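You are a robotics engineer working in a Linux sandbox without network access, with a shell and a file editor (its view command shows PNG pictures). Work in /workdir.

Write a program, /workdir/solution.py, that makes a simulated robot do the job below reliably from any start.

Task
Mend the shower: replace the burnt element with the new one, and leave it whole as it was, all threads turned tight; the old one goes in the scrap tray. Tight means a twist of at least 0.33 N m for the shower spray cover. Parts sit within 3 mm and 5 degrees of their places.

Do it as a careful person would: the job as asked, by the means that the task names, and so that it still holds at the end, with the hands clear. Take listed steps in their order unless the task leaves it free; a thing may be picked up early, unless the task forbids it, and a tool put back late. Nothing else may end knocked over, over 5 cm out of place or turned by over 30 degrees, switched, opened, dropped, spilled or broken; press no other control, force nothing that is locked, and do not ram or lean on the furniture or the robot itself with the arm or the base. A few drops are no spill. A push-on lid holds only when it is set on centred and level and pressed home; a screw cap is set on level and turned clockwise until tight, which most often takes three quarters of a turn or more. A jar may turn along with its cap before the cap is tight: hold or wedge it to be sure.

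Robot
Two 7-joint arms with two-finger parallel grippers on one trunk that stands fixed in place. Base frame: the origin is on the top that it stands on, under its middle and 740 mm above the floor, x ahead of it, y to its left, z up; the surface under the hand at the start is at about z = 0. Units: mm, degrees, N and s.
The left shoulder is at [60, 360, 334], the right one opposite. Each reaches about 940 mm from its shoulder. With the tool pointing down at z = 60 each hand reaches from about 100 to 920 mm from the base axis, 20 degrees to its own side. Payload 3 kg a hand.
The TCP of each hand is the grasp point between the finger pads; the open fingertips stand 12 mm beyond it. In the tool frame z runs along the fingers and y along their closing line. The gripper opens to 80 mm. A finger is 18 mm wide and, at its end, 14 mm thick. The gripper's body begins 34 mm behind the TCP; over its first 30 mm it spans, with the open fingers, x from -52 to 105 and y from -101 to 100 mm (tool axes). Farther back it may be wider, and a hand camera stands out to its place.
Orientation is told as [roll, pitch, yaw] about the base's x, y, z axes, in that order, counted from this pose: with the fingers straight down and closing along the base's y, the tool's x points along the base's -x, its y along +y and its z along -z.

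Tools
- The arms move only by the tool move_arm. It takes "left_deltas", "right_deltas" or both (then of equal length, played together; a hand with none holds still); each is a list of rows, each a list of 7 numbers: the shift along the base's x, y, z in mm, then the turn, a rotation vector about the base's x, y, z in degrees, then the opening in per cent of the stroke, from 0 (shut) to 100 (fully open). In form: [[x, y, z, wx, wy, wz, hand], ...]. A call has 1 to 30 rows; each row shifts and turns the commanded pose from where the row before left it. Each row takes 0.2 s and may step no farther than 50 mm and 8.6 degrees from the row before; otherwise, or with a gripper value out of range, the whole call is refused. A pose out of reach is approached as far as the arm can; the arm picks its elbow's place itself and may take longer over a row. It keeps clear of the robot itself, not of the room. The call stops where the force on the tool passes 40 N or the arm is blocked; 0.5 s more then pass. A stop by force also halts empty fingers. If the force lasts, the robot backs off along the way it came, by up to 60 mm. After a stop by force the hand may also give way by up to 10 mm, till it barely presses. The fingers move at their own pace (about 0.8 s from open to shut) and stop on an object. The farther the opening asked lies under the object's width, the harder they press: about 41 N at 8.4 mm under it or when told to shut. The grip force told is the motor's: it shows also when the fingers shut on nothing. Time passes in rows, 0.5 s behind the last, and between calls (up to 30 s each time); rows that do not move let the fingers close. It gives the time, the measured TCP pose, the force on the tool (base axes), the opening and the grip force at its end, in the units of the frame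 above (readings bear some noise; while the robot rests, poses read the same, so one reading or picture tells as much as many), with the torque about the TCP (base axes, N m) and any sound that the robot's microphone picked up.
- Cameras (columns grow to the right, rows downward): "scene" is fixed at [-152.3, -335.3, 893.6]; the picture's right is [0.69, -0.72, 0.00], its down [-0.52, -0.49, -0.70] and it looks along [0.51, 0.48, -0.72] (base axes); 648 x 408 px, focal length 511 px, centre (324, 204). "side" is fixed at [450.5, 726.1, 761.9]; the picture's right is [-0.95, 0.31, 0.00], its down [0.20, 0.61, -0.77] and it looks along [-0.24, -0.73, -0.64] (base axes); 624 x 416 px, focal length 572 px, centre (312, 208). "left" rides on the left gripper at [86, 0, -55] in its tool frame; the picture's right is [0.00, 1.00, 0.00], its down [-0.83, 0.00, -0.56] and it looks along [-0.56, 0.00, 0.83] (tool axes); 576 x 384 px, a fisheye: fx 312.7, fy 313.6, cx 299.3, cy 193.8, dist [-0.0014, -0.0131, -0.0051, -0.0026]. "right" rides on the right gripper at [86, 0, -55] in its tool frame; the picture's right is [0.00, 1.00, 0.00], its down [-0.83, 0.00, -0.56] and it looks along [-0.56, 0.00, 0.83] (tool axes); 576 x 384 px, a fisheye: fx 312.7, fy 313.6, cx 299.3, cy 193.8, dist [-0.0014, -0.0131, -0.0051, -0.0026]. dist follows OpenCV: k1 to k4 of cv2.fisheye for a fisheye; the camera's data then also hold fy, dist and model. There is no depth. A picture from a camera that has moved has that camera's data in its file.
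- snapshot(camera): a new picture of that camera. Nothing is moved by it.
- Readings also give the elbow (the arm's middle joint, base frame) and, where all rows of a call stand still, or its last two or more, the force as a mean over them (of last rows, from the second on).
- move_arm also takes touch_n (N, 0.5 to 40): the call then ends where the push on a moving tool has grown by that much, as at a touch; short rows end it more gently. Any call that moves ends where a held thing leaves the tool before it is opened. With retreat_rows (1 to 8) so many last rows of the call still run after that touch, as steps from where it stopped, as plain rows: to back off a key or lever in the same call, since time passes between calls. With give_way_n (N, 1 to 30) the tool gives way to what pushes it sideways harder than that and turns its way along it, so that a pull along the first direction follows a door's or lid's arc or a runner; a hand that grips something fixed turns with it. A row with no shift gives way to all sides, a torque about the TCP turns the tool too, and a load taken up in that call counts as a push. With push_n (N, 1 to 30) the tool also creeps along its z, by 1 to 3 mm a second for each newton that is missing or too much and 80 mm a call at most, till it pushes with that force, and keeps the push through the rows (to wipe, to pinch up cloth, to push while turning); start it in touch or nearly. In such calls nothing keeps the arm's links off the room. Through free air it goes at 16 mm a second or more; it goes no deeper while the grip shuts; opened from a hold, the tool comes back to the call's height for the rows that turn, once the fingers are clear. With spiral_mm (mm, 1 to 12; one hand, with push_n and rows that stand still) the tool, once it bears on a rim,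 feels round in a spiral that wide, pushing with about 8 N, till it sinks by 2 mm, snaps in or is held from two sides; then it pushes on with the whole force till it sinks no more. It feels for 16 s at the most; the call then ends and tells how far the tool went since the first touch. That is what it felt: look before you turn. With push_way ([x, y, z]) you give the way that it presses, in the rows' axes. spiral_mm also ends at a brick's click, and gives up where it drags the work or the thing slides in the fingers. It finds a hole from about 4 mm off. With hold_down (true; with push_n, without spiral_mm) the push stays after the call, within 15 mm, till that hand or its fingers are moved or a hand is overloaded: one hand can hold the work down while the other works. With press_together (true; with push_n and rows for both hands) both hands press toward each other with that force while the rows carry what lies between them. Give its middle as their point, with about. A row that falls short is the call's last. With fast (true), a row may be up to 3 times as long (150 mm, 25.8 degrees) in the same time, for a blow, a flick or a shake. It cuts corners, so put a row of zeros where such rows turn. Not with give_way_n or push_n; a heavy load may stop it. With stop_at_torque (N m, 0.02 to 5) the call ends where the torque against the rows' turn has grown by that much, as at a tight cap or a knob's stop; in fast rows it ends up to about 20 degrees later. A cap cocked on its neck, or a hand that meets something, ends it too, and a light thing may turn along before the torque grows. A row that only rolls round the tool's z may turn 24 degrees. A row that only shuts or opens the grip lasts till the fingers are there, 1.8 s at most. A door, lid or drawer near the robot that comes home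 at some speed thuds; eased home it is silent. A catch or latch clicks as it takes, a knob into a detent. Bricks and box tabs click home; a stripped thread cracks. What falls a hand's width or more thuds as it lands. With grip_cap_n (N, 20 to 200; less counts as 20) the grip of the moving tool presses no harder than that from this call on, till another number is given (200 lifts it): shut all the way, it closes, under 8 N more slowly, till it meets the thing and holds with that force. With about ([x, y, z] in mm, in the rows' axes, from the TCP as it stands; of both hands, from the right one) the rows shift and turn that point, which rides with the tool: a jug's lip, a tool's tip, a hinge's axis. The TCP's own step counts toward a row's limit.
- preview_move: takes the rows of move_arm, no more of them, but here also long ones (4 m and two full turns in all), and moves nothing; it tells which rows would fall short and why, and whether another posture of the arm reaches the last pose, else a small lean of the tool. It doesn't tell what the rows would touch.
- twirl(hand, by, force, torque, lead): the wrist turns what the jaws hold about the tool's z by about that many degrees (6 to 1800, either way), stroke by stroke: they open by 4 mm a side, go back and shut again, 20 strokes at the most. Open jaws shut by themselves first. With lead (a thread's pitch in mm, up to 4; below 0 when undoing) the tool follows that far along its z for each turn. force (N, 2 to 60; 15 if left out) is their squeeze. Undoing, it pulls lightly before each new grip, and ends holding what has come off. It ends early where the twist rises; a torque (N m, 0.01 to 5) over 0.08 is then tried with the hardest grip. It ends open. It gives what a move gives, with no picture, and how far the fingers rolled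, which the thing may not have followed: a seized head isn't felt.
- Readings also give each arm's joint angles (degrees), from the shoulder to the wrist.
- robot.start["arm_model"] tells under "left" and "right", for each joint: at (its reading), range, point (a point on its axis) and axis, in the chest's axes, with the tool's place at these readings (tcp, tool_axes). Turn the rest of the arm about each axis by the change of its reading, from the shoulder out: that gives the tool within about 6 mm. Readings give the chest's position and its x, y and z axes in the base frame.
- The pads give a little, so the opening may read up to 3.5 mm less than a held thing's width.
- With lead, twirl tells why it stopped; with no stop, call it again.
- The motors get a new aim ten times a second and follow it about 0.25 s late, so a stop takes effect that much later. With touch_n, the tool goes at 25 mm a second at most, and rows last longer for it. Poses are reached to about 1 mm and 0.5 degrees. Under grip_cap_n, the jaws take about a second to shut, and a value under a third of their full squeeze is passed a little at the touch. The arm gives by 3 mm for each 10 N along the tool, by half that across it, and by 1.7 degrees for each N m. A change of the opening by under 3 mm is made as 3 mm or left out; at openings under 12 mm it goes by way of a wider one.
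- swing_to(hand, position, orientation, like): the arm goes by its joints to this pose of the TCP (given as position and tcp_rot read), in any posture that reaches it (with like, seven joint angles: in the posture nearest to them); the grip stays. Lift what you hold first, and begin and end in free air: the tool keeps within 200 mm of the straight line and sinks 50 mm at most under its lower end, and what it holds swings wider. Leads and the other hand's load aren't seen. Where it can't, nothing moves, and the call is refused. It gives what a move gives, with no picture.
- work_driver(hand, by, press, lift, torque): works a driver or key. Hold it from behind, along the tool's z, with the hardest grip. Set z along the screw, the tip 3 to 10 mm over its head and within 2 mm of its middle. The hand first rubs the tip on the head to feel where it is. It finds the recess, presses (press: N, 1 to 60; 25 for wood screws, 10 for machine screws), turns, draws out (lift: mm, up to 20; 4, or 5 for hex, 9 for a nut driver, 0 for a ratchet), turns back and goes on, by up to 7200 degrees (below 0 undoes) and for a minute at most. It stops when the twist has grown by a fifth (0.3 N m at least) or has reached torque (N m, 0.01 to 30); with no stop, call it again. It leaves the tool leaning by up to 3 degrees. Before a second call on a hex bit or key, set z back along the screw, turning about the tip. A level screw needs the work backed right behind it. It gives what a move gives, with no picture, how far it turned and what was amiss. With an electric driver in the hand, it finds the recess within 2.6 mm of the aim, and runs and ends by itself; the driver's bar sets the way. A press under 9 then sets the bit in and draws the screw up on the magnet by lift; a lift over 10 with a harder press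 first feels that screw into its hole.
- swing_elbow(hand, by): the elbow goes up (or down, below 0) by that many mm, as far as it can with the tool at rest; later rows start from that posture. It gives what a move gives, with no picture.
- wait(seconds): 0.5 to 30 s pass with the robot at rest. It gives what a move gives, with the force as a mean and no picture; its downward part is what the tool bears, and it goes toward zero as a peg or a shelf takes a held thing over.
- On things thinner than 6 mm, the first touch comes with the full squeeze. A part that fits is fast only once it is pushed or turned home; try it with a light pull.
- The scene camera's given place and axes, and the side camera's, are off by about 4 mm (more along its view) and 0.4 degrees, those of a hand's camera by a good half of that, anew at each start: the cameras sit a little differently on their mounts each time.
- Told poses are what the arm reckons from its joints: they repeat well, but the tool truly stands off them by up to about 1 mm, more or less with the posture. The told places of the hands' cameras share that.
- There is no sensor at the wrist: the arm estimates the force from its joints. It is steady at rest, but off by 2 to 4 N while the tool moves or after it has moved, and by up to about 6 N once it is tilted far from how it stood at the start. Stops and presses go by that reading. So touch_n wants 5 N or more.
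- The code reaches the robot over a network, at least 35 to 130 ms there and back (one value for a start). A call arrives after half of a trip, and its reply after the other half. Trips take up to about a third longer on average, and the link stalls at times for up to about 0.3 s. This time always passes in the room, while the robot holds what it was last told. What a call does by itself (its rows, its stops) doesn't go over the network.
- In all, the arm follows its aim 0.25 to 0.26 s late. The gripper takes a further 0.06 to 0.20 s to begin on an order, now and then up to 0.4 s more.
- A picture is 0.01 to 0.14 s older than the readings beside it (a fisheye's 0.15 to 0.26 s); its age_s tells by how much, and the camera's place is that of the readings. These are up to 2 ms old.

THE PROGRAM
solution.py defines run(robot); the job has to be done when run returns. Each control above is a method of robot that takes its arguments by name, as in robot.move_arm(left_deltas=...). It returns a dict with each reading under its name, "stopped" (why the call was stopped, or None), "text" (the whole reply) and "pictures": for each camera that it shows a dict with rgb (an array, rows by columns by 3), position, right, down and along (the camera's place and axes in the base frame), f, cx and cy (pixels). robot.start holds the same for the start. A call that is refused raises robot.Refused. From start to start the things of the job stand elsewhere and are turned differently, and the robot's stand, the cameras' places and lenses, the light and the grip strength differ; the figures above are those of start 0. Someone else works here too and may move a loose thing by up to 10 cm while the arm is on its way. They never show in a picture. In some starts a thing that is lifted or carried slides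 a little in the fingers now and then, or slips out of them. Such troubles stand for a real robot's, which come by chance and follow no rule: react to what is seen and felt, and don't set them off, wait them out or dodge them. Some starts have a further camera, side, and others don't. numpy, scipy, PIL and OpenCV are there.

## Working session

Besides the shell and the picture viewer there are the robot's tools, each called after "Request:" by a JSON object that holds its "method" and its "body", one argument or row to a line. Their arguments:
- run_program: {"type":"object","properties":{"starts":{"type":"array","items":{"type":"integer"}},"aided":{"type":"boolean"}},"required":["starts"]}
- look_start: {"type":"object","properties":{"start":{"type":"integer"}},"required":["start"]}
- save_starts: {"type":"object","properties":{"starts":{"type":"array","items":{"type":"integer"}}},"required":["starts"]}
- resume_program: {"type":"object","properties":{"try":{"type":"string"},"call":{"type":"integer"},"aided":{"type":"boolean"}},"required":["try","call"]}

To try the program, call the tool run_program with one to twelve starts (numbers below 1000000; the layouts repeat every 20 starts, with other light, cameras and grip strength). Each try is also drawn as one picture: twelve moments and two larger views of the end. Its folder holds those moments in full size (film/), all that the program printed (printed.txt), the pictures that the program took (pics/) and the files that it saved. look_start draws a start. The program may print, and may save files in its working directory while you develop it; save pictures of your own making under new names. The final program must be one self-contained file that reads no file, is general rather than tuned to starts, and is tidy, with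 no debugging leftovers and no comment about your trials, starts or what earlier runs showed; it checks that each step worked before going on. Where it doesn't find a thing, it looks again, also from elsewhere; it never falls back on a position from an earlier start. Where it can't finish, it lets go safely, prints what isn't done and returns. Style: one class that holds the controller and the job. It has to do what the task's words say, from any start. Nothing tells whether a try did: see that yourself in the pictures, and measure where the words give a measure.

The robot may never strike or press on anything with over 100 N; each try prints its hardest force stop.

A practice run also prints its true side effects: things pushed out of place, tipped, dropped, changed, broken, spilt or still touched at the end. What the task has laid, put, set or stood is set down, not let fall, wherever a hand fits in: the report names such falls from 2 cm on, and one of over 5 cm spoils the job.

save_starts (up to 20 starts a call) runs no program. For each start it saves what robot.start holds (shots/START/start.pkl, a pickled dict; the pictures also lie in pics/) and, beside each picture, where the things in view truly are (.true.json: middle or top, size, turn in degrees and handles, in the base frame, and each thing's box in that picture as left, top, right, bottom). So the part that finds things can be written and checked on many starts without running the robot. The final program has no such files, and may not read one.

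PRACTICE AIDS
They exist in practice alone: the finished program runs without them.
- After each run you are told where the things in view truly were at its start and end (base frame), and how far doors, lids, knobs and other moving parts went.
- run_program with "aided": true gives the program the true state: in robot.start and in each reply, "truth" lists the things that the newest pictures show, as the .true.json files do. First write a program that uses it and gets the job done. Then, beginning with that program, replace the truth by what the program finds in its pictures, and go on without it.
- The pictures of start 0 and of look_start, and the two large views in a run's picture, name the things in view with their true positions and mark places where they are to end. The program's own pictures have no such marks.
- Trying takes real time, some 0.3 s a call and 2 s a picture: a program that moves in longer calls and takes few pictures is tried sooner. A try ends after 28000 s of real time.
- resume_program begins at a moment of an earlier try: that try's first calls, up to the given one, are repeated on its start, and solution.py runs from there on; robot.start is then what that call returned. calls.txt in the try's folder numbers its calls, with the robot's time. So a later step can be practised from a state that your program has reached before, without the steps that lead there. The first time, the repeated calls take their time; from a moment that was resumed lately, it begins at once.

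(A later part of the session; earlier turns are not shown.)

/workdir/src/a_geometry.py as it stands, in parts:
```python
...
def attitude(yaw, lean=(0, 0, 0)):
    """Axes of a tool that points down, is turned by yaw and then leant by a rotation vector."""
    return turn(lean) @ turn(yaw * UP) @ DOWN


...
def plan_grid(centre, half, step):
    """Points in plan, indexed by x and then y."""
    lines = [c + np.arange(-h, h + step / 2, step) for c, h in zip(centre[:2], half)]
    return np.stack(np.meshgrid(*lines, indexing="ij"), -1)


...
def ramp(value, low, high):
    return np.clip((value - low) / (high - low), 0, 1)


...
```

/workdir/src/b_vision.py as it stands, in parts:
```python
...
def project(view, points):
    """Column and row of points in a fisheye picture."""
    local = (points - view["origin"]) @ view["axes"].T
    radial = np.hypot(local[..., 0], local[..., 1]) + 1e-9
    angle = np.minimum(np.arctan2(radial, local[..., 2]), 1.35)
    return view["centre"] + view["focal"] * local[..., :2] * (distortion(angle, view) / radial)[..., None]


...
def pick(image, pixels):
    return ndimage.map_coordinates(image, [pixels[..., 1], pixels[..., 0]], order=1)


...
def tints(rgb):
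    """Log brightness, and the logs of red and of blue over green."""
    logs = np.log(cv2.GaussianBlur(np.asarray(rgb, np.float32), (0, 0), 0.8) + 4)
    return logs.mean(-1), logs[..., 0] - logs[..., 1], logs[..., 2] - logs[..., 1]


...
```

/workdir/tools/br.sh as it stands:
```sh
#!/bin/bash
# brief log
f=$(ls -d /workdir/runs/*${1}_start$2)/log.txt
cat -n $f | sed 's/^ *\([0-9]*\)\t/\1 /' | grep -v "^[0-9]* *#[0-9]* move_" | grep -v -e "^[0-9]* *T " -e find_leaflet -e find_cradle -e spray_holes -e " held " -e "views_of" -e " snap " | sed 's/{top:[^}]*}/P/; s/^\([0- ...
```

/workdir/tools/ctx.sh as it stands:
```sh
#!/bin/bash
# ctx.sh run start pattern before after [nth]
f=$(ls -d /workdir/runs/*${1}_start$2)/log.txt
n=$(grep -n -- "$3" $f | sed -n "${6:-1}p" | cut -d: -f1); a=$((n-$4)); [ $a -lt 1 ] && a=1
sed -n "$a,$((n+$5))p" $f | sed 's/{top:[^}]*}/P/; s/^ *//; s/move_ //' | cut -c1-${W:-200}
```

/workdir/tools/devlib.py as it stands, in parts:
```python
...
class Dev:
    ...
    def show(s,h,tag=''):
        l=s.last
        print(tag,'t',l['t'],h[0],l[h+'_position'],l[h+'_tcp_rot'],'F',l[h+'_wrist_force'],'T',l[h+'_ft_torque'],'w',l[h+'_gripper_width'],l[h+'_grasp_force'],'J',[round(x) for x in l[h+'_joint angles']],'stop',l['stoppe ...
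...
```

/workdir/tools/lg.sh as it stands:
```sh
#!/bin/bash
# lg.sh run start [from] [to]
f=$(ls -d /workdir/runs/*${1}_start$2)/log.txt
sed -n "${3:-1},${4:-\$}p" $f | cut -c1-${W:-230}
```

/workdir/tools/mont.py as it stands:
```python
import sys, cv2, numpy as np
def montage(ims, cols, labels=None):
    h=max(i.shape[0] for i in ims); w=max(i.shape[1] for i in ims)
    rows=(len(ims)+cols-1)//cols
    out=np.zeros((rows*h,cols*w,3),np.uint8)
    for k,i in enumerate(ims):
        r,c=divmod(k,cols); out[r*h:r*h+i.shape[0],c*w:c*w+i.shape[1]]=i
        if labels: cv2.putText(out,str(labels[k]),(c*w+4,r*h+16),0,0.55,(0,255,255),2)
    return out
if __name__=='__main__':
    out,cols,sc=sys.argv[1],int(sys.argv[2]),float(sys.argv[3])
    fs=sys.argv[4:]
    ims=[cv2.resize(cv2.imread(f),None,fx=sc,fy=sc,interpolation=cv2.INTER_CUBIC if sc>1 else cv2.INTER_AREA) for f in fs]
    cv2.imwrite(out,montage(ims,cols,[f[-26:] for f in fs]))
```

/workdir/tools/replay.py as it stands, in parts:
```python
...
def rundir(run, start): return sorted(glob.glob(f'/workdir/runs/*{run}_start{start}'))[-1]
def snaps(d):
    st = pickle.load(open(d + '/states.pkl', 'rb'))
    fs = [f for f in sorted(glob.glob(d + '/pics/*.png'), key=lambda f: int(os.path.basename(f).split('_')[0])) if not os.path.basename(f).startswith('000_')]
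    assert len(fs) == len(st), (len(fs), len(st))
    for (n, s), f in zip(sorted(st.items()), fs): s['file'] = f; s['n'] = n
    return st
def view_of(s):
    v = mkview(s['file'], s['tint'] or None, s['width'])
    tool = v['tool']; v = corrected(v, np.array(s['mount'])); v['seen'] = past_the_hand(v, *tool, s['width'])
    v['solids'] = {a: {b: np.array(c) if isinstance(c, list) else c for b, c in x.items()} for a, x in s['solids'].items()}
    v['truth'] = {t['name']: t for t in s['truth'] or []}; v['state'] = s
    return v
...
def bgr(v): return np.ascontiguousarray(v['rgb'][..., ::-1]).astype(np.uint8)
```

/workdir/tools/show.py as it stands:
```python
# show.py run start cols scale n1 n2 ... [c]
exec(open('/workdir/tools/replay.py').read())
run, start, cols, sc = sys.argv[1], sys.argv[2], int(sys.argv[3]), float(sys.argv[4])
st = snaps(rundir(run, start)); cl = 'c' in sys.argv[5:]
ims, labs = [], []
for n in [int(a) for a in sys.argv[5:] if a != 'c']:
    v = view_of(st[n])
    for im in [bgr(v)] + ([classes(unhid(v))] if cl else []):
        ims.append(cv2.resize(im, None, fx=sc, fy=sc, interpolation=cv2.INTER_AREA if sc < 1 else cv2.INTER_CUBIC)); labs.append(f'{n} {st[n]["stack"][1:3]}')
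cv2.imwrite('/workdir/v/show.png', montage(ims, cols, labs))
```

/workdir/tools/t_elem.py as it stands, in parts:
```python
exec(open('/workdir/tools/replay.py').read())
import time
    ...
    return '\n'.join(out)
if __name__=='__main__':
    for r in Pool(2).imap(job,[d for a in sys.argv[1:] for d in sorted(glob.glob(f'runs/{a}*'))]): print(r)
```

```bash
cd /workdir; tools/lg.sh 027 14 474 489 | sed 's/^ *//; s/move_ //' | cut -c1-210;  W=200 tools/br.sh 027 14 | awk '$1>935' | grep -v -e "approach" -e "grip(" -e "grip ->" -e outline -e press -e touch_down -e preview -e find_lying | sed 's/  */ /g' | head -24;  grep -n "snap" runs/027_start14/log.txt | awk -F'#' '{split($1,a,":"); split($2,b," "); if (a[1]>935) printf "%s:#%s%s ", a[1], b[1], substr(b[3],1,1)}'
```

```text
pick_element(left, new element, [125.9 -43.9 12.1], [0.71 -0.70 -0.03], False)
element_grips (left, [125.9 -43.9 12.1], [0.71 -0.70 -0.03], False) n3 {pose:([120.6 -41.6 21.0], R(138;9,-10)),opening:35.20,width:22,cost:9.59,room:7.34,strain:0}
#193 l n11  t328 [115.2,-46.4,63.7] [-13.6,2.2,137.6] F[2.3,-0.9,0.8] w36.8 g0.2 J[39,20,41,145,-46,36,-101] 
#194 l n1  t329 [115.0,-46.1,48.7] [-13.6,2.2,137.7] F[2.5,-0.9,-0.1] w36.8 g0.0 J[41,23,39,144,-50,35,-98] 
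#195 l n1  t330 [115.1,-45.5,48.3] [-13.6,2.2,137.7] F[1.9,-0.8,-0.4] w36.8 g0.0 J[41,23,39,144,-50,35,-98] 
#196 l n1  t330 [116.1,-46.4,48.2] [-13.6,2.2,137.8] F[1.9,-0.4,0.1] w36.8 g0.0 J[41,23,39,144,-50,35,-98] 
#197 l n1  t331 [115.2,-45.6,48.3] [-13.6,2.2,137.7] F[1.0,-1.2,1.1] w36.8 g0.0 J[41,23,39,144,-50,35,-98] 
approach(left, [120.6 -41.6 21.0])
#198 l n8 touch_n=9 t334 [120.1,-41.2,21.3] [-13.6,2.2,137.8] F[1.4,0.0,0.6] w36.8 g0.1 J[44,27,34,143,-56,34,-94] 
approach -> True
#199 l n1  t334 [120.9,-42.0,20.9] [-13.6,2.2,137.8] F[0.8,0.6,0.1] w36.8 g0.1 J[44,27,34,143,-56,34,-94] 
grip(left, 22, 30)
#200 l n3 grip_cap_n=30 t337 [120.9,-41.9,20.8] [-13.6,2.2,137.8] F[0.86,0.57,0.18] w0.0 g10.0 J[44,27,34,143,-57,34,-94] 
grip -> False
!! RuntimeError: the new element is no longer where it was seen
!! RuntimeError: the new element is no longer where it was seen
936 pick_element(right, new element, [460.3 -342.4 11.6], [-0.71 0.70 0.01], True)
937 element_grips (right, [460.3 -342.4 11.6], [-0.71 0.70 0.01], True) n20 {pose:([452.8 -335.1 16.2], R(-44;0,0)),opening:42.00,width:22,cost:-0.19,room:24.06,strain:0.05}
944 pins_in_place(right, [460.3 -342.4 11.6], [-0.71 0.70 0.01])
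948 find_pair(<view>, <(384, 576)>, [443.5 -326.0 11.7], R(-134;63,64), 10) -> ([-0.23 0.39], 59.66)
949 pins_in_place -> True
956 pick_element -> True
957 pass_element()
969 pins_in_place(right, [340.0 0.00 220.0], [0.00 -0.71 -0.71])
975 find_pair(<view>, <(384, 576)>, [340.0 -16.6 203.4], R(-0;-45,-0), 10)
976 pins_in_place -> False
977 !! RuntimeError: the new element has slid in the fingers
978 !! RuntimeError: the new element has slid in the fingers
979 withdraw()
986 put_down(right)
987 lay_down(right, <(8, 3)>)
988 set_down(right, <1008>, 41.60)
1026 plug_in_element()
1027 sits(new element) -> False
1028 socket_yaw()
1035 find_pair(<view>, <(384, 576)>, [225.4 -50.4 92.0], R(-180;0,0), 4) -> ([-0.17 -0.13], 90.39)
1036 socket_yaw -> 90.39
1037 pick_for_passing(new element)
1038 locate_element(right, new element)
1068 locate_element -> ([464.3 -333.4 11.5], [-0.75 0.66 0.00])
946:#359r 973:#369r 1032:#393l 1043:#399r 1057:#403r 1081:#412r 1114:#424r 1176:#449l 1187:#455r 1201:#459r 1223:#466r 1253:#477r 1312:#501l 1323:#507r 1337:#511r 1359:#518r 1386:#528r 1445:#552l 1456:#558r 1470:#562r 1497:#574r 1527:#585r 1546:#593r 1553:#596r 1560:#599r 1567:#602r 1574:#605r 
```

```bash
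cd /workdir; python3 tools/show.py 027 14 2 1 369 424 585 593 596 599; tools/lg.sh 027 14 1527 1580 | sed 's/^ *//; s/move_ //' | grep -v "^T \|burnt" | cut -c1-170
```

```text
#585 snap right
find_pair(<view>, <(384, 576)>, [340.0 -16.6 203.4], R(-0;-45,-0), 10) -> ([-0.79 -2.2], 133.37)
pins_in_place -> True
approach(left, [340.0 8.8 228.8])
#586 l n8 touch_n=9 t1056 [339.6,8.9,228.8] [-44.8,0.0,-0.1] F[0.2,-0.5,3.2] w44.0 g0.0 J[23,-14,25,155,91,33,-30] 
approach -> True
hold_from_above(new element)
grip(left, 22, 55)
#587 l n3 grip_cap_n=55 t1057 [339.6,9.0,228.8] [-44.8,0.0,0.0] F[0.19,0.11,3.21] w22.4 g38.7 J[23,-14,25,155,91,33,-30] 
grip -> True
#588 r n2  t1059 [340.1,-10.7,215.8] [-0.1,-45.0,90.0] F[1.43,-0.53,-2.16] w79.8 g0.1 J[148,52,-104,157,109,74,-115] 
#589 r n1  t1060 [339.7,-32.2,236.6] [-0.1,-45.0,89.9] F[2.2,-0.5,-3.5] w79.8 g0.1 J[150,54,-110,159,104,76,-114] 
#590 r n1  t1060 [340.2,-45.9,222.8] [-0.1,-45.1,90.0] F[2.2,-1.0,-2.5] w79.8 g0.0 J[149,53,-109,161,105,76,-118] 
measure_pins()
#591 l n1  t1061 [339.6,9.0,228.7] [-44.8,0.0,-0.1] F[0.23,0.14,3.06] w22.4 g38.0 J[23,-14,25,155,91,33,-30] 
held new element [340.0, -2.0, 219.0] t46
#592 r n1  t1062 [340.2,-45.8,222.9] [-0.1,-45.0,90.0] F[2.16,-1.07,-2.5] w79.8 g0.0 J[149,53,-109,160,105,76,-117] 
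#593 snap right
find_pair(<view>, <(384, 576)>, [339.6 -16.4 203.3], R(-0;-45,0), 10) -> ([-0.92 -1.96], 131.60)
#594 l n12  t1065 [340.0,8.7,228.8] [0.0,-45.0,-89.7] F[0.6,-0.9,1.7] w22.4 g37.7 J[23,-14,25,155,92,33,-120] 
held new element [339.0, -3.0, 219.0] t44
#595 r n1  t1066 [340.2,-45.8,222.9] [-0.1,-45.0,90.0] F[2.18,-1.03,-2.54] w79.8 g0.0 J[149,53,-109,160,105,76,-117] 
#596 snap right
find_pair(<view>, <(384, 576)>, [340.2 -16.7 203.2], R(-90;-45,-0), 10)
#597 l n12  t1071 [340.1,8.4,228.8] [45.3,0.1,179.9] F[0.4,0.1,2.0] w22.4 g38.0 J[117,-37,-71,162,34,-2,-174] 
held new element [339.0, -2.0, 218.0] t44
#598 r n1  t1072 [340.2,-45.8,222.9] [-0.1,-45.0,90.0] F[2.22,-1.04,-2.59] w79.8 g0.1 J[149,53,-109,160,105,76,-117] 
#599 snap right
find_pair(<view>, <(384, 576)>, [339.9 -17.4 203.8], R(180;-45,0), 10) -> ([-0.11 -0.35], 133.88)
#600 l n6  t1074 [339.9,8.6,229.2] [35.4,-30.0,-144.6] F[1.2,-0.8,2.9] w22.4 g38.2 J[116,-33,-66,159,57,0,-147] 
held new element [339.0, -2.0, 219.0] t44
#601 r n1  t1075 [340.2,-45.8,222.9] [-0.1,-45.0,90.0] F[2.18,-1.05,-2.55] w79.8 g0.0 J[149,53,-109,160,105,76,-117] 
#602 snap right
find_pair(<view>, <(384, 576)>, [339.8 -17.0 203.8], R(-135;-45,-0), 10)
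#603 l n12  t1078 [340.2,8.2,229.0] [-35.1,-29.9,-35.4] F[1.3,0.3,2.6] w22.4 g37.3 J[105,-22,-54,156,78,11,-71] 
held new element [340.0, -3.0, 219.0] t45
#604 r n1  t1079 [340.2,-45.8,222.9] [-0.1,-45.0,90.0] F[2.18,-1.06,-2.57] w79.8 g0.0 J[149,53,-109,160,105,76,-117] 
#605 snap right
find_pair(<view>, <(384, 576)>, [340.1 -17.2 203.4], R(-45;-45,0), 10)
!! RuntimeError: the new element's pins were not seen
!! RuntimeError: the new element's pins were not seen
attempt -> False
attempt(<bound method _wrap.<locals>.g of <<run_path>.ShowerRepair object at 0x7f7c5d285400>>, 3)
```

View /workdir/v/show.png

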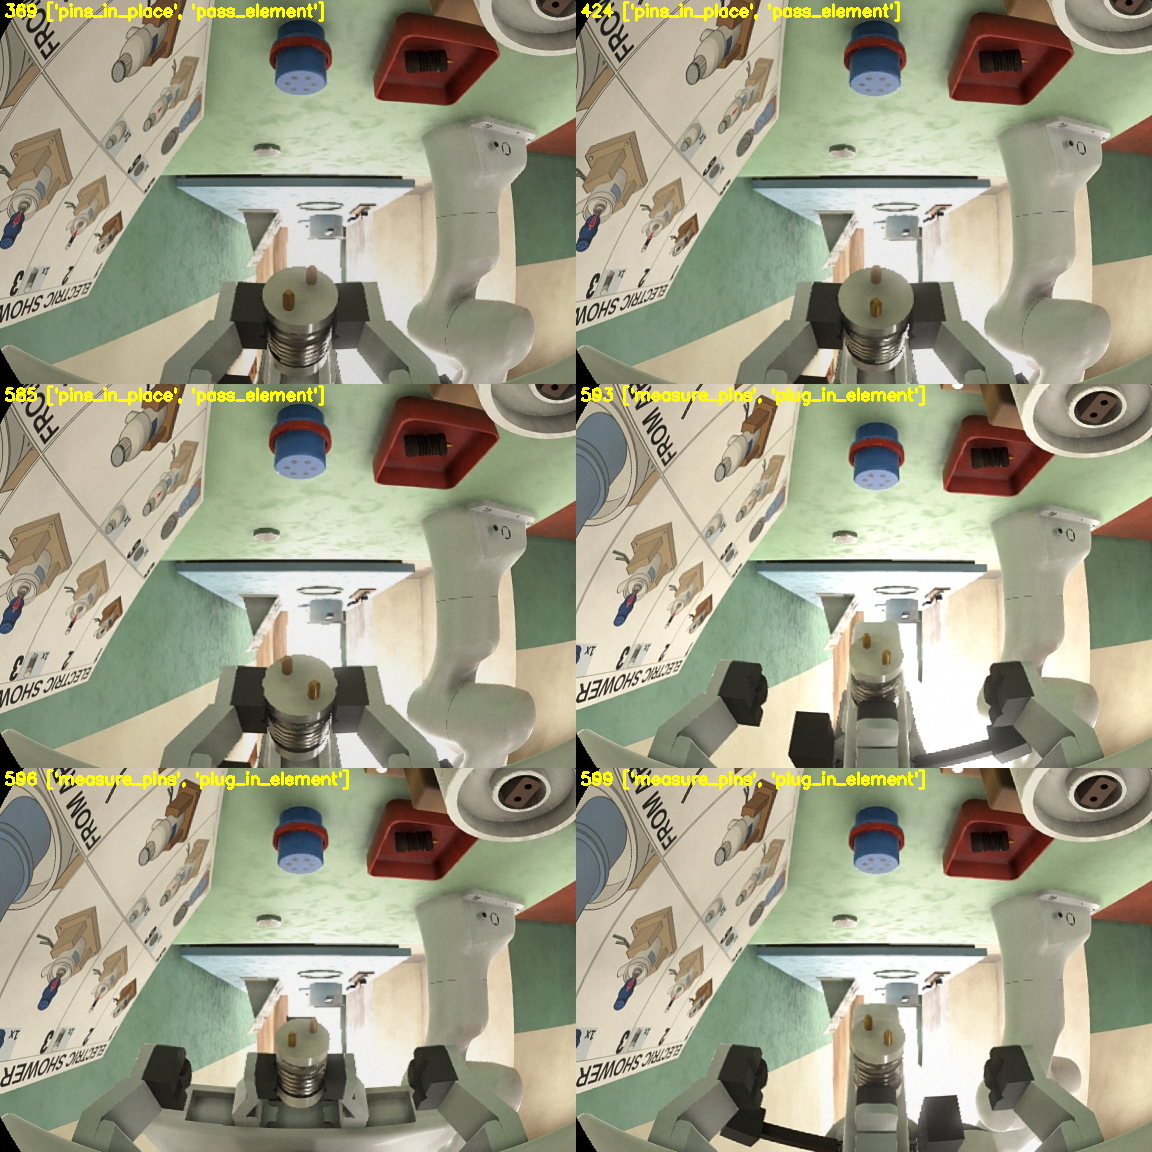

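```bash
cd /workdir; cat > tools/joints.py <<'EOF'
import sys,re,glob,numpy as np
for s in sys.argv[2:]:
    L=open(glob.glob(f'/workdir/runs/*{sys.argv[1]}_start{s}')[0]+'/log.txt').read().split('\n'); ctx=''; out=[]; last={}
    for l in L:
        m=re.match(r'\s*(\w+)\(',l)
        if m and m.group(1) in 'pass_element measure_pins lay_down views_of pick_element over_shower withdraw park pick_part plug_in_element'.split(): ctx=m.group(1)
        m=re.search(r'#(\d+) \w+ ([lr]) .* J\[([^\]]*)\]',l)
        if m:
            J=np.array(eval(m.group(3))); h=m.group(2); bad=abs(J[0])>95 or abs(J[2])>95 or J[5]<3 or J[6]<-204 or J[6]>114
            if bad!=last.get(h,False): out.append(f'#{m.group(1)}{h} {ctx} {J.tolist() if bad else "ok"}'.replace(', ',','))
            last[h]=bad
    print(s,'; '.join(out[:10]))
EOF
python3 tools/joints.py 027 10 11 12 13 14 15 16 17 18 19 22 25; for s in 11 16 18 19 25 14; do grep -A4 "pins_in_place(.*\[340\|pins_in_place(.*\[380\|pins_in_place(.*\[420" runs/027_start$s/log.txt | grep "move_" | head -1 | sed 's/^ *//' | cut -c1-150; done
```

```text
10 #103r park [-3,19,2,162,20,0,-61]; #110r park ok; #173r views_of [-33,20,106,138,-26,53,-22]; #208r views_of ok; #212r views_of [-33,20,106,137,-27,53,-22]; #244r views_of ok; #248r views_of [-32,21,106,137,-27,53,-21]; #280r views_of ok; #284r views_of [-32,21,105,137,-28,53,-21]; #316r views_of ok
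11 #241l pass_element [-65,36,100,154,19,8,-80]; #249r measure_pins [123,-34,-84,152,28,6,-175]; #255r over_shower ok; #290r views_of [100,37,-60,133,54,40,8]; #292r views_of ok; #299r views_of [96,40,-54,131,58,38,6]; #300r views_of ok; #308r withdraw [102,29,-140,131,19,73,-58]; #314r views_of ok; #329r over_shower [103,12,-65,133,16,43,-55]
12 #98r park [1,19,-2,160,36,1,-72]; #105r park ok
13 
14 #106l park [-12,19,0,161,1,0,-46]; #112l park ok; #365r pass_element [121,-38,-74,162,38,-5,-90]; #374r withdraw ok; #417r pass_element [101,-40,-61,163,0,8,-52]; #429r withdraw ok; #471r pass_element [107,-47,-73,161,-35,11,-27]; #485r lay_down ok; #522r pass_element [128,40,-126,148,35,64,17]; #537r lay_down ok
15 #192l pick_element [98,25,-13,128,-24,53,-26]
16 #108r park [-10,18,0,162,0,0,-45]; #114r park ok; #207l pass_element [-58,47,98,151,45,3,-112]; #326r views_of [-14,19,-2,162,-28,-1,-112]; #332r withdraw ok
17 #252r views_of [-117,-44,74,124,39,97,-12]; #256r views_of ok; #267r withdraw [-99,-41,54,130,32,80,-70]; #290r views_of ok; #294r views_of [-129,31,108,127,-17,83,42]; #298r views_of ok; #307r withdraw [-99,24,111,152,-3,47,68]; #317r views_of ok; #323r views_of [-98,63,121,136,-28,75,0]; #328r views_of ok
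18 #100r park [-4,18,0,163,-1,-1,-44]; #107r park ok; #167r views_of [-130,59,121,128,-47,91,-2]; #181r views_of ok; #211r views_of [-137,50,123,130,-40,84,-8]; #244r views_of ok; #248r views_of [-137,50,123,129,-40,85,-8]; #260l views_of [-145,41,126,130,-33,80,-14]; #291r views_of ok; #378r measure_pins [44,-3,-5,145,80,33,-209]
19 #187l pass_element [-63,36,100,152,11,9,-70]; #262r views_of [-76,-10,121,164,37,14,-160]; #273r over_shower ok; #280r over_shower [-30,-27,96,149,47,38,-78]; #294r over_shower ok; #359r views_of [-97,-4,107,165,14,14,-5]; #370r over_shower ok
22 #102r park [1,18,1,162,22,0,-62]; #109r park ok
25 #143l over_shower [97,9,-31,136,8,37,-51]; #145l over_shower ok; #150l views_of [98,-3,-31,149,-21,52,-28]; #154l lay_down ok; #171l views_of [97,16,-28,129,9,40,-48]; #176l views_of ok; #267r views_of [-95,-33,118,126,37,67,-12]; #304l measure_pins [70,-4,-30,145,80,32,-209]; #311l over_shower ok; #312l over_shower [97,14,-31,137,14,31,22]
#235 move_ l n1  t330 [420.1,10.8,215.0] [0.1,-44.9,-90.2] F[-1.05,-0.27,0.1] w21.3 g33.3 J[-55,37,91,152,17,4,-79] 
#214 move_ l n1  t288 [420.3,11.5,254.5] [-0.1,-59.8,-89.9] F[1.35,0.69,3.32] w21.3 g29.6 J[-60,50,99,152,47,3,-110] 
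#365 move_ l n1  t669 [420.1,10.4,216.0] [-0.1,-44.8,-89.9] F[-4.0,-2.67,-0.31] w21.4 g29.7 J[-92,2,132,145,82,32,-122] 
#193 move_ l n1  t270 [420.7,10.5,255.0] [0.0,-45.0,-90.4] F[-0.07,0.87,-1.7] w21.8 g25.6 J[-63,37,100,152,11,9,-71] 
#289 move_ r n1  t495 [420.0,-12.4,217.2] [0.2,-45.3,89.6] F[-3.73,1.86,3.4] w21.6 g29.1 J[-87,3,126,145,82,31,-122] 
#368 move_ r n1  t716 [339.9,-10.7,215.6] [-0.3,-45.1,90.2] F[1.53,0.16,-2.34] w21.6 g27.8 J[121,-38,-74,162,38,-5,-89] 
```

```bash
cd /workdir; cat > tools/t_pins.py <<'EOF'
exec(open('/workdir/tools/replay.py').read())
import re
def pin_cases(runs):
    out=[]
    for d in sorted(sum([glob.glob(f'/workdir/runs/{r}_start*') for r in runs],[])):
        if not os.path.exists(d+'/states.pkl'): continue
        st=snaps(d); n=None
        for l in open(d+'/log.txt'):
            m=re.search(r'#(\d+) snap',l)
            if m: n=int(m.group(1))
            m=re.search(r'find_pair\(<view>, <\(384, 576\)>, \[([^\]]*)\], R\(([^;]*);([^,]*),([^)]*)\), 10\)(.*)',l)
            if m: out.append((d[-11:],n,st[n],np.array([float(x) for x in m.group(1).split()]),attitude(float(m.group(2)),(float(m.group(3)),float(m.group(4)),0)),m.group(5)))
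    return out
def patch(v,c,A,name=None):
    g=c+plan_grid((0,0),(18,18),.3)@A[:,:2].T; px=project(v,g)
    return np.stack([pick(v['rgb'][...,2-i].astype(np.float32),px) for i in range(3)],-1).astype(np.uint8) if name is None else pick(name,px)
if __name__=='__main__':
    C=pin_cases(['027']); ims=[];labs=[]
    for d,n,s,c,A,r in C:
        v=view_of(s); ims.append(patch(v,c,A)); labs.append(f'{d[-2:]} {n} {"" if r else "X"}')
    print(len(C)); cv2.imwrite('/workdir/v/show.png',montage(ims,10,labs))
EOF
python3 tools/t_pins.py
```

```text
40
```

View /workdir/v/show.png

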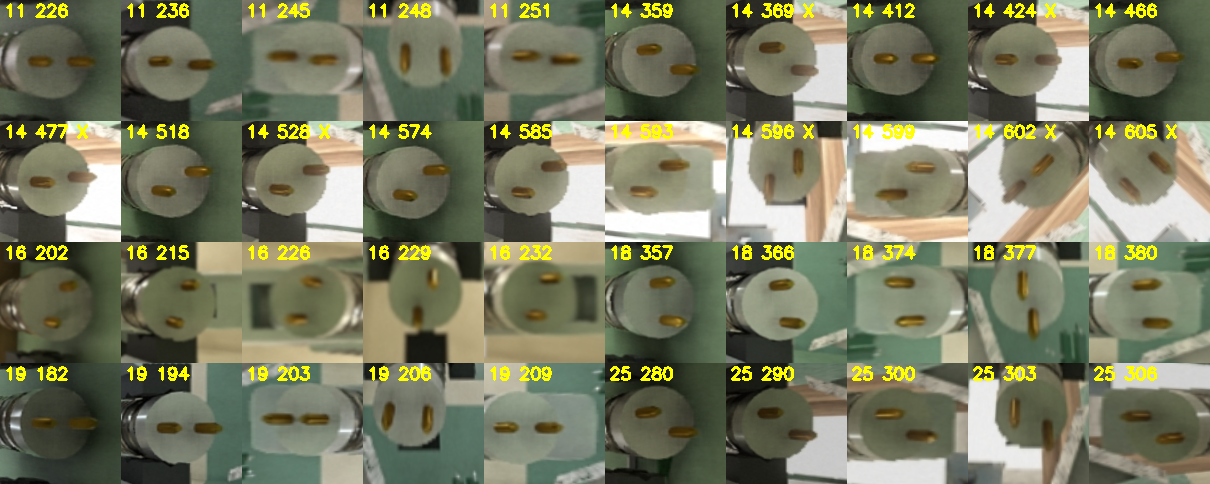

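```bash
cd /workdir; for s in 17 10 22 15; do echo "=== $s"; awk '/pick_for_passing/{f=1} f' runs/027_start$s/log.txt | sed 's/^ *//; s/move_ //' | grep -v -e "^T " -e views_of -e "^held" | awk '/withdraw/{exit} {print}' | grep -v "^#[0-9]* [lr] n[0-9]*  t" | cut -c1-190 | head -48 | awk -v s=$s 's==17 || !/outline/'; done
```

```text
=== 17
pick_for_passing(new element)
locate_element(right, new element)
#186 snap right
loose_things((<view>), pale, 13, 14) -> ([153.3 614.8 14.0])
#190 snap right
loose_things((<view>), pale, 13, 14) -> ([153.5 619.9 14.0], [137.5 514.7 14.0], [82.5 510.2 14.0])
#191 preview 'right hand would fall short: row 15, 16, 17, 18, 19, 20, 21 (row 15: joint 2, 7 at its end (1 is at the shoulder); short by 33.0 mm and 0.0 degrees; another posture of the arm 
#196 snap right
loose_things((<view>), pale, 13, 14) -> ()
#200 snap right
loose_things((<view>), pale, 13, 14) -> ([362.2 -150.1 14.0])
#204 snap right
find_lying((<view>), pale, [362.2 -150.1 11.5], reach=100)
outline ([352.8 -153.1 16.4 2.3 -14.9], 0.44)
outline ([352.9 -153.1 17.2 2.3 -17.9], 0.44)
outline ([353.0 -153.0 16.1 4.1 13.9], 0.42)
outline ([354.6 -153.2 11.5 184.0 -0.06], 0.30)
outline ([353.6 -152.7 16.1 185.8 -14.0], 0.33)
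outline ([353.3 -152.6 21.7 181.6 38.4], 0.39)
#208 snap right
loose_things((<view>), pale, 13, 14) -> ()
#212 snap right
loose_things((<view>), pale, 13, 14) -> ([365.5 -153.5 14.0], [265.1 48.7 14.0])
#216 snap right
find_lying((<view>), pale, [365.5 -153.5 11.5], reach=100)
outline ([352.9 -153.1 17.2 2.3 -17.8], 0.49)
outline ([352.9 -153.1 17.2 2.2 -17.7], 0.49)
outline ([352.7 -153.3 16.1 2.2 14.0], 0.44)
outline ([353.7 -153.0 12.6 182.1 3.1], 0.35)
outline ([353.8 -152.8 15.9 183.1 -13.4], 0.38)
outline ([354.3 -153.2 21.1 181.7 33.8], 0.38)
#220 snap right
find_lying((<view>), pale, [265.1 48.7 11.5], reach=100)
!! RuntimeError: the new element was not found
!! RuntimeError: the new element was not found
!! RuntimeError: the new element was not found
=== 10
pick_for_passing(new element)
locate_element(left, new element)
#179 snap left
find_lying((<view>), pale, [243.9 -146.7 11.5], reach=100)
find_lying -> ([240.7 -140.0 11.5], [-0.53 0.85 0.00])
#183 snap left
find_lying((<view>, <view>), pale, [240.7 -140.0 11.5])
find_lying -> ([240.9 -139.8 11.5], [-0.53 0.85 0.00])
locate_element -> ([240.9 -139.8 11.5], [-0.53 0.85 0.00])
pick_element(left, new element, [240.9 -139.8 11.5], [-0.53 0.85 0.00], True)
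element_grips (left, [240.9 -139.8 11.5], [-0.53 0.85 0.00], True) n0 
pick_element -> False
pick_anyhow(new element, ([240.9 -139.8 11.5], [-0.53 0.85 0.00]))
element_grips (left, [240.9 -139.8 11.5], [-0.53 0.85 0.00], False) n6 {pose:([247.7 -150.9 16.0], R(-58;0,0)),opening:31.01,width:22,cost:13.99,room:3.62,strain:0}
element_grips (right, [240.9 -139.8 11.5], [-0.53 0.85 0.00], False) n6 {pose:([247.3 -148.0 20.0], R(123;-19,-3)),opening:31.00,width:22,cost:18.31,room:3.89,strain:0.55}
locate_element(left, new element)
#187 snap left
find_lying((<view>), pale, [240.9 -139.8 11.5], reach=100)
find_lying -> ([240.8 -139.6 11.5], [-0.52 0.85 0.00])
#191 snap left
find_lying((<view>, <view>), pale, [240.8 -139.6 11.5])
find_lying -> ([240.9 -139.7 11.5], [-0.52 0.85 0.00])
locate_element -> ([240.9 -139.7 11.5], [-0.52 0.85 0.00])
pick_element(left, new element, [240.9 -139.7 11.5], [-0.52 0.85 0.00], False)
=== 22
pick_for_passing(new element)
locate_element(left, new element)
#179 snap left
find_lying((<view>), pale, [193.9 -86.5 11.5], reach=100)
find_lying -> ([200.2 -91.8 11.6], [0.71 -0.70 0.00])
#183 snap left
find_lying((<view>, <view>), pale, [200.2 -91.8 11.5])
find_lying -> ([200.1 -91.9 12.0], [0.72 -0.70 0.02])
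locate_element -> ([200.1 -91.9 12.0], [0.72 -0.70 0.02])
pick_element(left, new element, [200.1 -91.9 12.0], [0.72 -0.70 0.02], True)
element_grips (left, [200.1 -91.9 12.0], [0.72 -0.70 0.02], True) n0 
pick_element -> False
pick_anyhow(new element, ([200.1 -91.9 12.0], [0.72 -0.70 0.02]))
element_grips (left, [200.1 -91.9 12.0], [0.72 -0.70 0.02], False) n9 {pose:([199.4 -97.2 19.5], R(-124;23,-20)),opening:57.33,width:47.00,cost:27.60,room:3.62,strain:0}
element_grips (right, [200.1 -91.9 12.0], [0.72 -0.70 0.02], False) n10 {pose:([199.5 -96.3 20.3], R(53;15,-18)),opening:60.91,width:47.00,cost:33.62,room:3.36,strain:1.40}
locate_element(left, new element)
#187 snap left
find_lying((<view>), pale, [200.1 -91.9 11.5], reach=100)
find_lying -> ([200.0 -91.2 11.5], [0.72 -0.69 -0.00])
#191 snap left
find_lying((<view>, <view>), pale, [200.0 -91.2 11.5])
find_lying -> ([199.9 -91.4 11.8], [0.73 -0.69 0.01])
locate_element -> ([199.9 -91.4 11.8], [0.73 -0.69 0.01])
pick_element(left, new element, [199.9 -91.4 11.8], [0.73 -0.69 0.01], False)
=== 15
pick_for_passing(new element)
locate_element(right, new element)
#176 snap right
find_lying((<view>), pale, [174.1 -75.9 11.5], reach=100)
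find_lying -> ([171.6 -80.0 11.7], [-0.68 -0.73 0.01])
#180 snap right
find_lying((<view>, <view>), pale, [171.6 -80.0 11.5])
find_lying -> ([171.8 -80.0 11.5], [-0.68 -0.73 -0.00])
locate_element -> ([171.8 -80.0 11.5], [-0.68 -0.73 -0.00])
pick_element(right, new element, [171.8 -80.0 11.5], [-0.68 -0.73 -0.00], True)
element_grips (right, [171.8 -80.0 11.5], [-0.68 -0.73 -0.00], True) n0 
pick_element -> False
pick_anyhow(new element, ([171.8 -80.0 11.5], [-0.68 -0.73 -0.00]))
element_grips (left, [171.8 -80.0 11.5], [-0.68 -0.73 -0.00], False) n12 {pose:([168.7 -83.1 18.4], R(-130;23,-23)),opening:42.61,width:22,cost:3.79,room:12.80,strain:0}
element_grips (right, [171.8 -80.0 11.5], [-0.68 -0.73 -0.00], False) n12 {pose:([162.3 -89.1 18.0], R(41;-3,-6)),opening:43.99,width:22,cost:6.14,room:17.96,strain:1.06}
locate_element(left, new element)
#186 snap left
find_lying((<view>), pale, [171.8 -80.0 11.5], reach=100)
find_lying -> ([170.6 -80.1 11.5], [-0.68 -0.73 0.00])
#190 snap left
find_lying((<view>, <view>), pale, [170.6 -80.1 11.5])
find_lying -> ([170.9 -80.4 11.5], [-0.67 -0.75 0.00])
locate_element -> ([170.9 -80.4 11.5], [-0.67 -0.75 0.00])
pick_element(left, new element, [170.9 -80.4 11.5], [-0.67 -0.75 0.00], False)
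```

```bash
cd /workdir; for s in 10 22 15; do echo "=== $s"; awk '/pick_anyhow/{f=1} f&&/pick_element\(/{g=1} g' runs/027_start$s/log.txt | sed 's/^ *//; s/move_ //' | grep -v -e "^T " -e views_of -e "^held" | awk '/RuntimeError/{exit} {print}' | cut -c1-190 | tail -9; done;  W=260 tools/ctx.sh 027 22 "can't get where" 9 0 | head -6;  W=260 tools/ctx.sh 027 15 "can't get where" 9 0 | head -7; python3 - <<'EOF'
exec(open('/workdir/tools/replay.py').read())
ims=[];labs=[]
for s,ns in ((17,(204,216)),(10,(187,191)),(22,(187,191))):
    st=snaps(rundir('027',s))
    for n in ns: ims.append(bgr(view_of(st[n]))); labs.append(f'{s} {n}')
cv2.imwrite('/workdir/v/show.png',montage(ims,2,labs))
EOF
```

```text
=== 10
#193 l n12  t311 [247.7,-150.4,58.8] [-0.5,0.3,-58.4] F[1.0,-1.6,-1.5] w31.0 g0.0 J[42,30,26,126,-26,28,29] 
#194 l n1  t312 [248.1,-150.1,43.4] [-0.5,0.3,-58.6] F[1.5,-0.8,0.3] w31.0 g0.1 J[43,32,24,126,-28,27,30] 
#195 l n1  t313 [247.1,-150.8,44.6] [-0.5,0.2,-58.7] F[1.4,-0.8,-0.3] w31.0 g0.1 J[43,32,24,126,-28,27,30] 
#196 l n1  t313 [248.1,-151.6,43.5] [-0.5,0.3,-58.7] F[0.6,-1.4,-0.2] w31.0 g0.1 J[43,33,24,126,-28,27,30] 
#197 l n1  t314 [247.8,-150.5,44.6] [-0.5,0.2,-58.6] F[-0.5,-0.9,-0.6] w31.0 g0.1 J[43,32,24,126,-28,27,30] 
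approach(left, [247.7 -150.8 16.0])
#198 l n8 touch_n=9 t316 [248.1,-151.0,25.9] [-0.5,0.3,-58.6] F[0.4,-2.0,0.2] w31.0 g0.0 J[44,35,22,125,-29,25,31] {'stopped': "stopped in row 7 (left hand): the force on the tool changed by
#199 l n3 touch_n=9 t317 [247.9,-150.6,25.8] [-0.6,0.3,-58.6] F[-0.3,-0.2,0.1] w31.0 g0.0 J[44,35,22,125,-29,25,31] {'stopped': "stopped in row 3 (left hand): the force on the tool changed b
approach -> False
=== 22
pick_element(left, new element, [199.9 -91.4 11.8], [0.73 -0.69 0.01], False)
element_grips (left, [199.9 -91.4 11.8], [0.73 -0.69 0.01], False) n8 {pose:([199.1 -96.7 19.4], R(-126;22,-20)),opening:57.24,width:47.00,cost:27.16,room:3.37,strain:0}
#193 l n6  t304 [190.1,-106.9,72.7] [4.3,29.6,-124.1] F[0.1,1.2,0.4] w57.5 g0.0 J[60,27,21,124,-40,58,-15] 
#194 l n1  t305 [189.7,-107.3,43.1] [4.0,29.8,-124.4] F[-0.2,0.2,-0.1] w57.5 g0.0 J[61,32,20,123,-42,56,-13] 
approach(left, [199.1 -96.7 19.4])
#195 l n8 touch_n=9 t307 [196.0,-99.9,26.2] [4.5,29.6,-124.2] F[-0.6,2.9,0.8] w57.5 g0.2 J[61,33,18,124,-44,53,-11] {'stopped': "stopped in row 8 (left hand): the force on the tool changed b
#196 l n3 touch_n=9 t308 [196.2,-100.2,26.3] [4.3,29.7,-124.3] F[-0.9,1.8,0.5] w57.5 g0.1 J[61,33,18,123,-44,54,-12] {'stopped': "stopped in row 2 (left hand): the force on the tool changed 
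approach -> False
=== 15
approach(left, [167.9 -83.5 18.3])
#195 l n8 touch_n=9 t322 [167.1,-83.2,18.3] [2.4,32.7,-129.8] F[0.1,-0.7,-2.8] w42.2 g0.1 J[96,32,-12,128,-25,46,-24] {'head pan,tilt': [5.1,66.6]}
approach -> True
#196 l n1  t323 [168.1,-83.3,17.3] [2.4,32.7,-129.8] F[0.0,0.0,-2.6] w42.2 g0.0 J[96,32,-12,128,-25,46,-24] {'head pan,tilt': [5.1,66.6]}
#197 l n1  t324 [168.3,-84.4,18.3] [2.4,32.7,-129.7] F[-0.1,0.3,-3.0] w42.2 g0.0 J[96,32,-12,127,-25,46,-24] {'head pan,tilt': [5.1,66.6]}
#198 l n1  t325 [168.4,-83.4,18.4] [2.4,32.7,-129.8] F[0.4,0.3,-2.7] w42.2 g0.1 J[96,32,-12,128,-25,46,-24] {'head pan,tilt': [5.1,66.6]}
grip(left, 22, 30)
#199 l n3 grip_cap_n=30 t327 [168.2,-83.5,18.4] [2.4,32.7,-129.8] F[0.19,0.06,-1.94] w17.8 g27.8 J[96,32,-12,128,-25,46,-24] {'head pan,tilt': [5.1,66.6]}
grip -> False
withdraw()
#197 l n2  t310 [196.1,-100.1,26.5] [4.4,29.7,-124.2] F[-1.84,2.07,0.2] w79.3 g0.1 J[61,33,18,123,-44,54,-12] 
#198 l n6  t311 [180.4,-116.9,66.5] [4.3,29.7,-124.3] F[0.8,3.5,-1.8] w79.3 g0.1 J[62,29,21,122,-40,58,-14] {'left hand out of reach,approached as far as the arm can': 'row 5 (row 5: the arm would meet the other arm; short by 12.0 mm and 0.0 degrees)'}
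#199 preview 'left hand would fall short: row 1 (row 1: the arm would meet the other arm; short by 25.0 mm and 0.0 degrees; another posture of the arm reaches the last pose)'
#200 preview 'left hand would fall short: row 1, 2 (row 1: the arm would meet the other arm; short by 55.0 mm and 0.0 degrees; another posture of the arm reaches the last pose)'
#201 preview 'left hand would fall short: row 1 (row 1: the arm would meet the other arm; short by 25.0 mm and 0.0 degrees; another posture of the arm reaches the last pose)'
withdraw()
#200 l n2  t328 [168.2,-83.4,18.4] [2.4,32.7,-129.8] F[0.13,0.03,-1.94] w39.8 g0.0 J[96,32,-12,128,-25,46,-24] {'head pan,tilt': [5.1,66.6]}
#201 l n6  t330 [148.6,-103.3,62.4] [2.4,32.7,-129.8] F[0.2,1.3,-2.3] w39.8 g0.0 J[97,27,-10,125,-24,53,-25] {'left hand out of reach,approached as far as the arm can': 'row 5 (row 5: the arm would meet the other arm; short by 6.0 mm and 0.0 degrees)','head pa
#202 preview 'left hand would fall short: row 1, 2, 3, 4, 5 (row 1: the arm would meet the other arm; short by 45.0 mm and 0.0 degrees; another posture of the arm reaches the last pose)'
#203 preview 'left hand would fall short: row 1, 2, 3, 4, 5 (row 1: the arm would meet the other arm; short by 58.0 mm and 0.0 degrees; another posture of the arm reaches the last pose)'
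#204 preview 'left hand would fall short: row 1, 2, 3, 4, 5 (row 1: the arm would meet the other arm; short by 45.0 mm and 0.0 degrees; another posture of the arm reaches the last pose)'
#205 preview 'left hand would fall short: row 1, 2, 3, 4, 5 (row 1: the arm would meet the other arm; short by 58.0 mm and 0.0 degrees; another posture of the arm reaches the last pose)'
```

View /workdir/v/show.png

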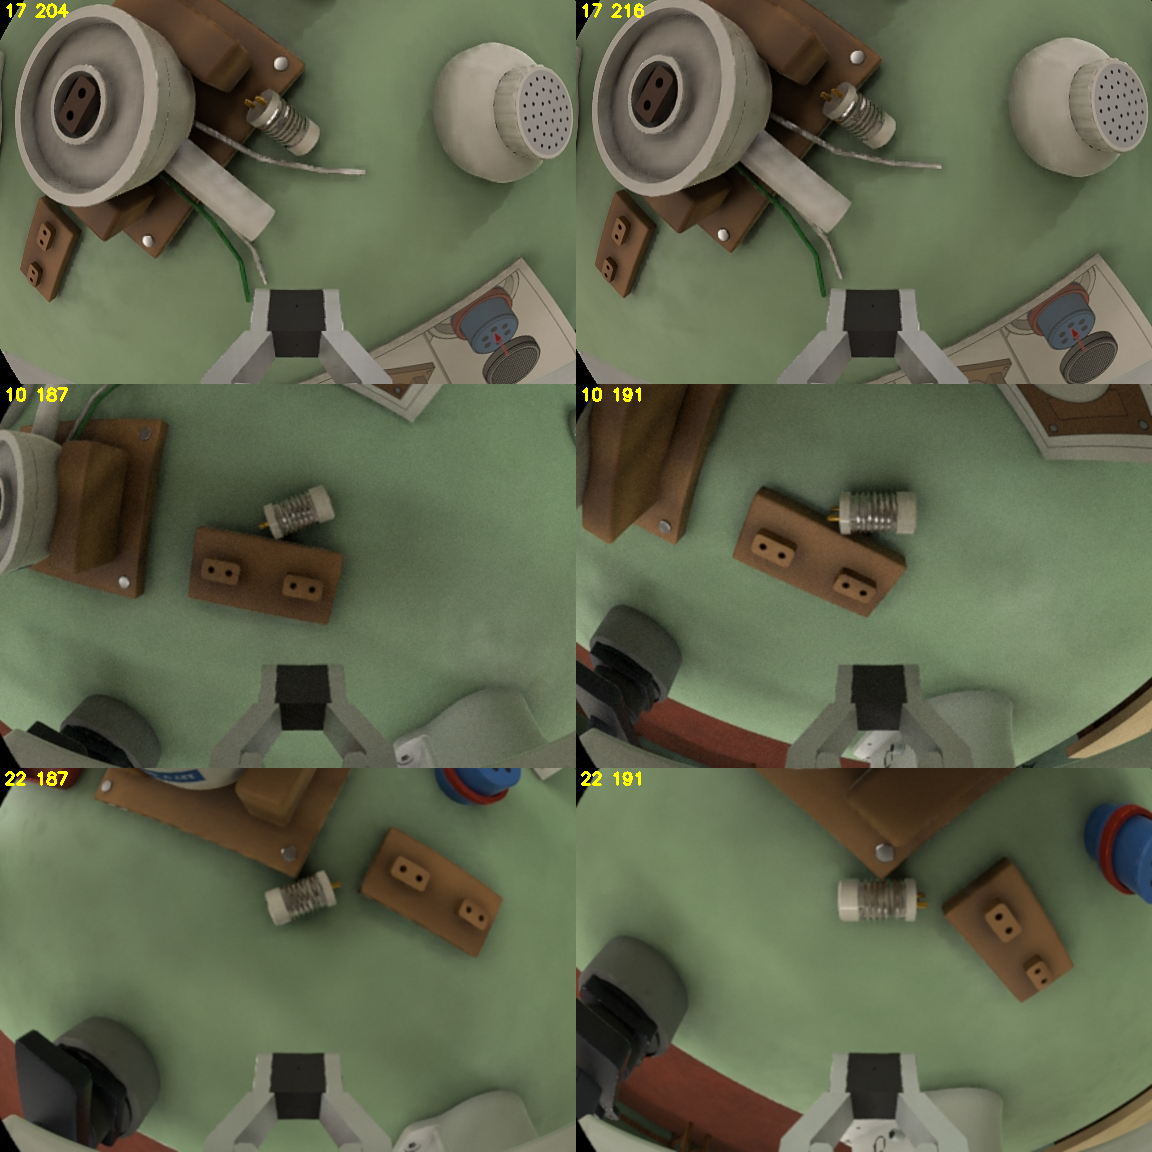

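```bash
cd /workdir; python3 - <<'EOF'
exec(open('/workdir/tools/replay.py').read())
ims=[];labs=[]
for s,n,box in ((13,167,(150,0,438,192)),(17,204,(220,70,364,166)),(10,191,(220,80,364,176)),(14,369,(230,250,374,346))):
    v=view_of(snaps(rundir('027',s))[n]); l,r,b=tints(v['rgb']); r-=v['tint'][0]; b-=v['tint'][1]
    cut=lambda im: cv2.resize(im[box[1]:box[3],box[0]:box[2]],(288,192),interpolation=cv2.INTER_NEAREST)
    col=lambda x,lo,hi: cv2.applyColorMap((255*ramp(x,lo,hi)).astype(np.uint8),cv2.COLORMAP_JET)
    ims+=[cut(bgr(v)),cut(col(r,-.2,1.0)),cut(col(-b,-.4,1.2)),cut(col(np.median(l)-l,-.5,2))]; labs+=[f'{s}','red -.2..1','-blue -.4..1.2','dark -.5..2']
cv2.imwrite('/workdir/v/show.png',montage(ims,4,labs))
EOF
```

```text
(no output)
```

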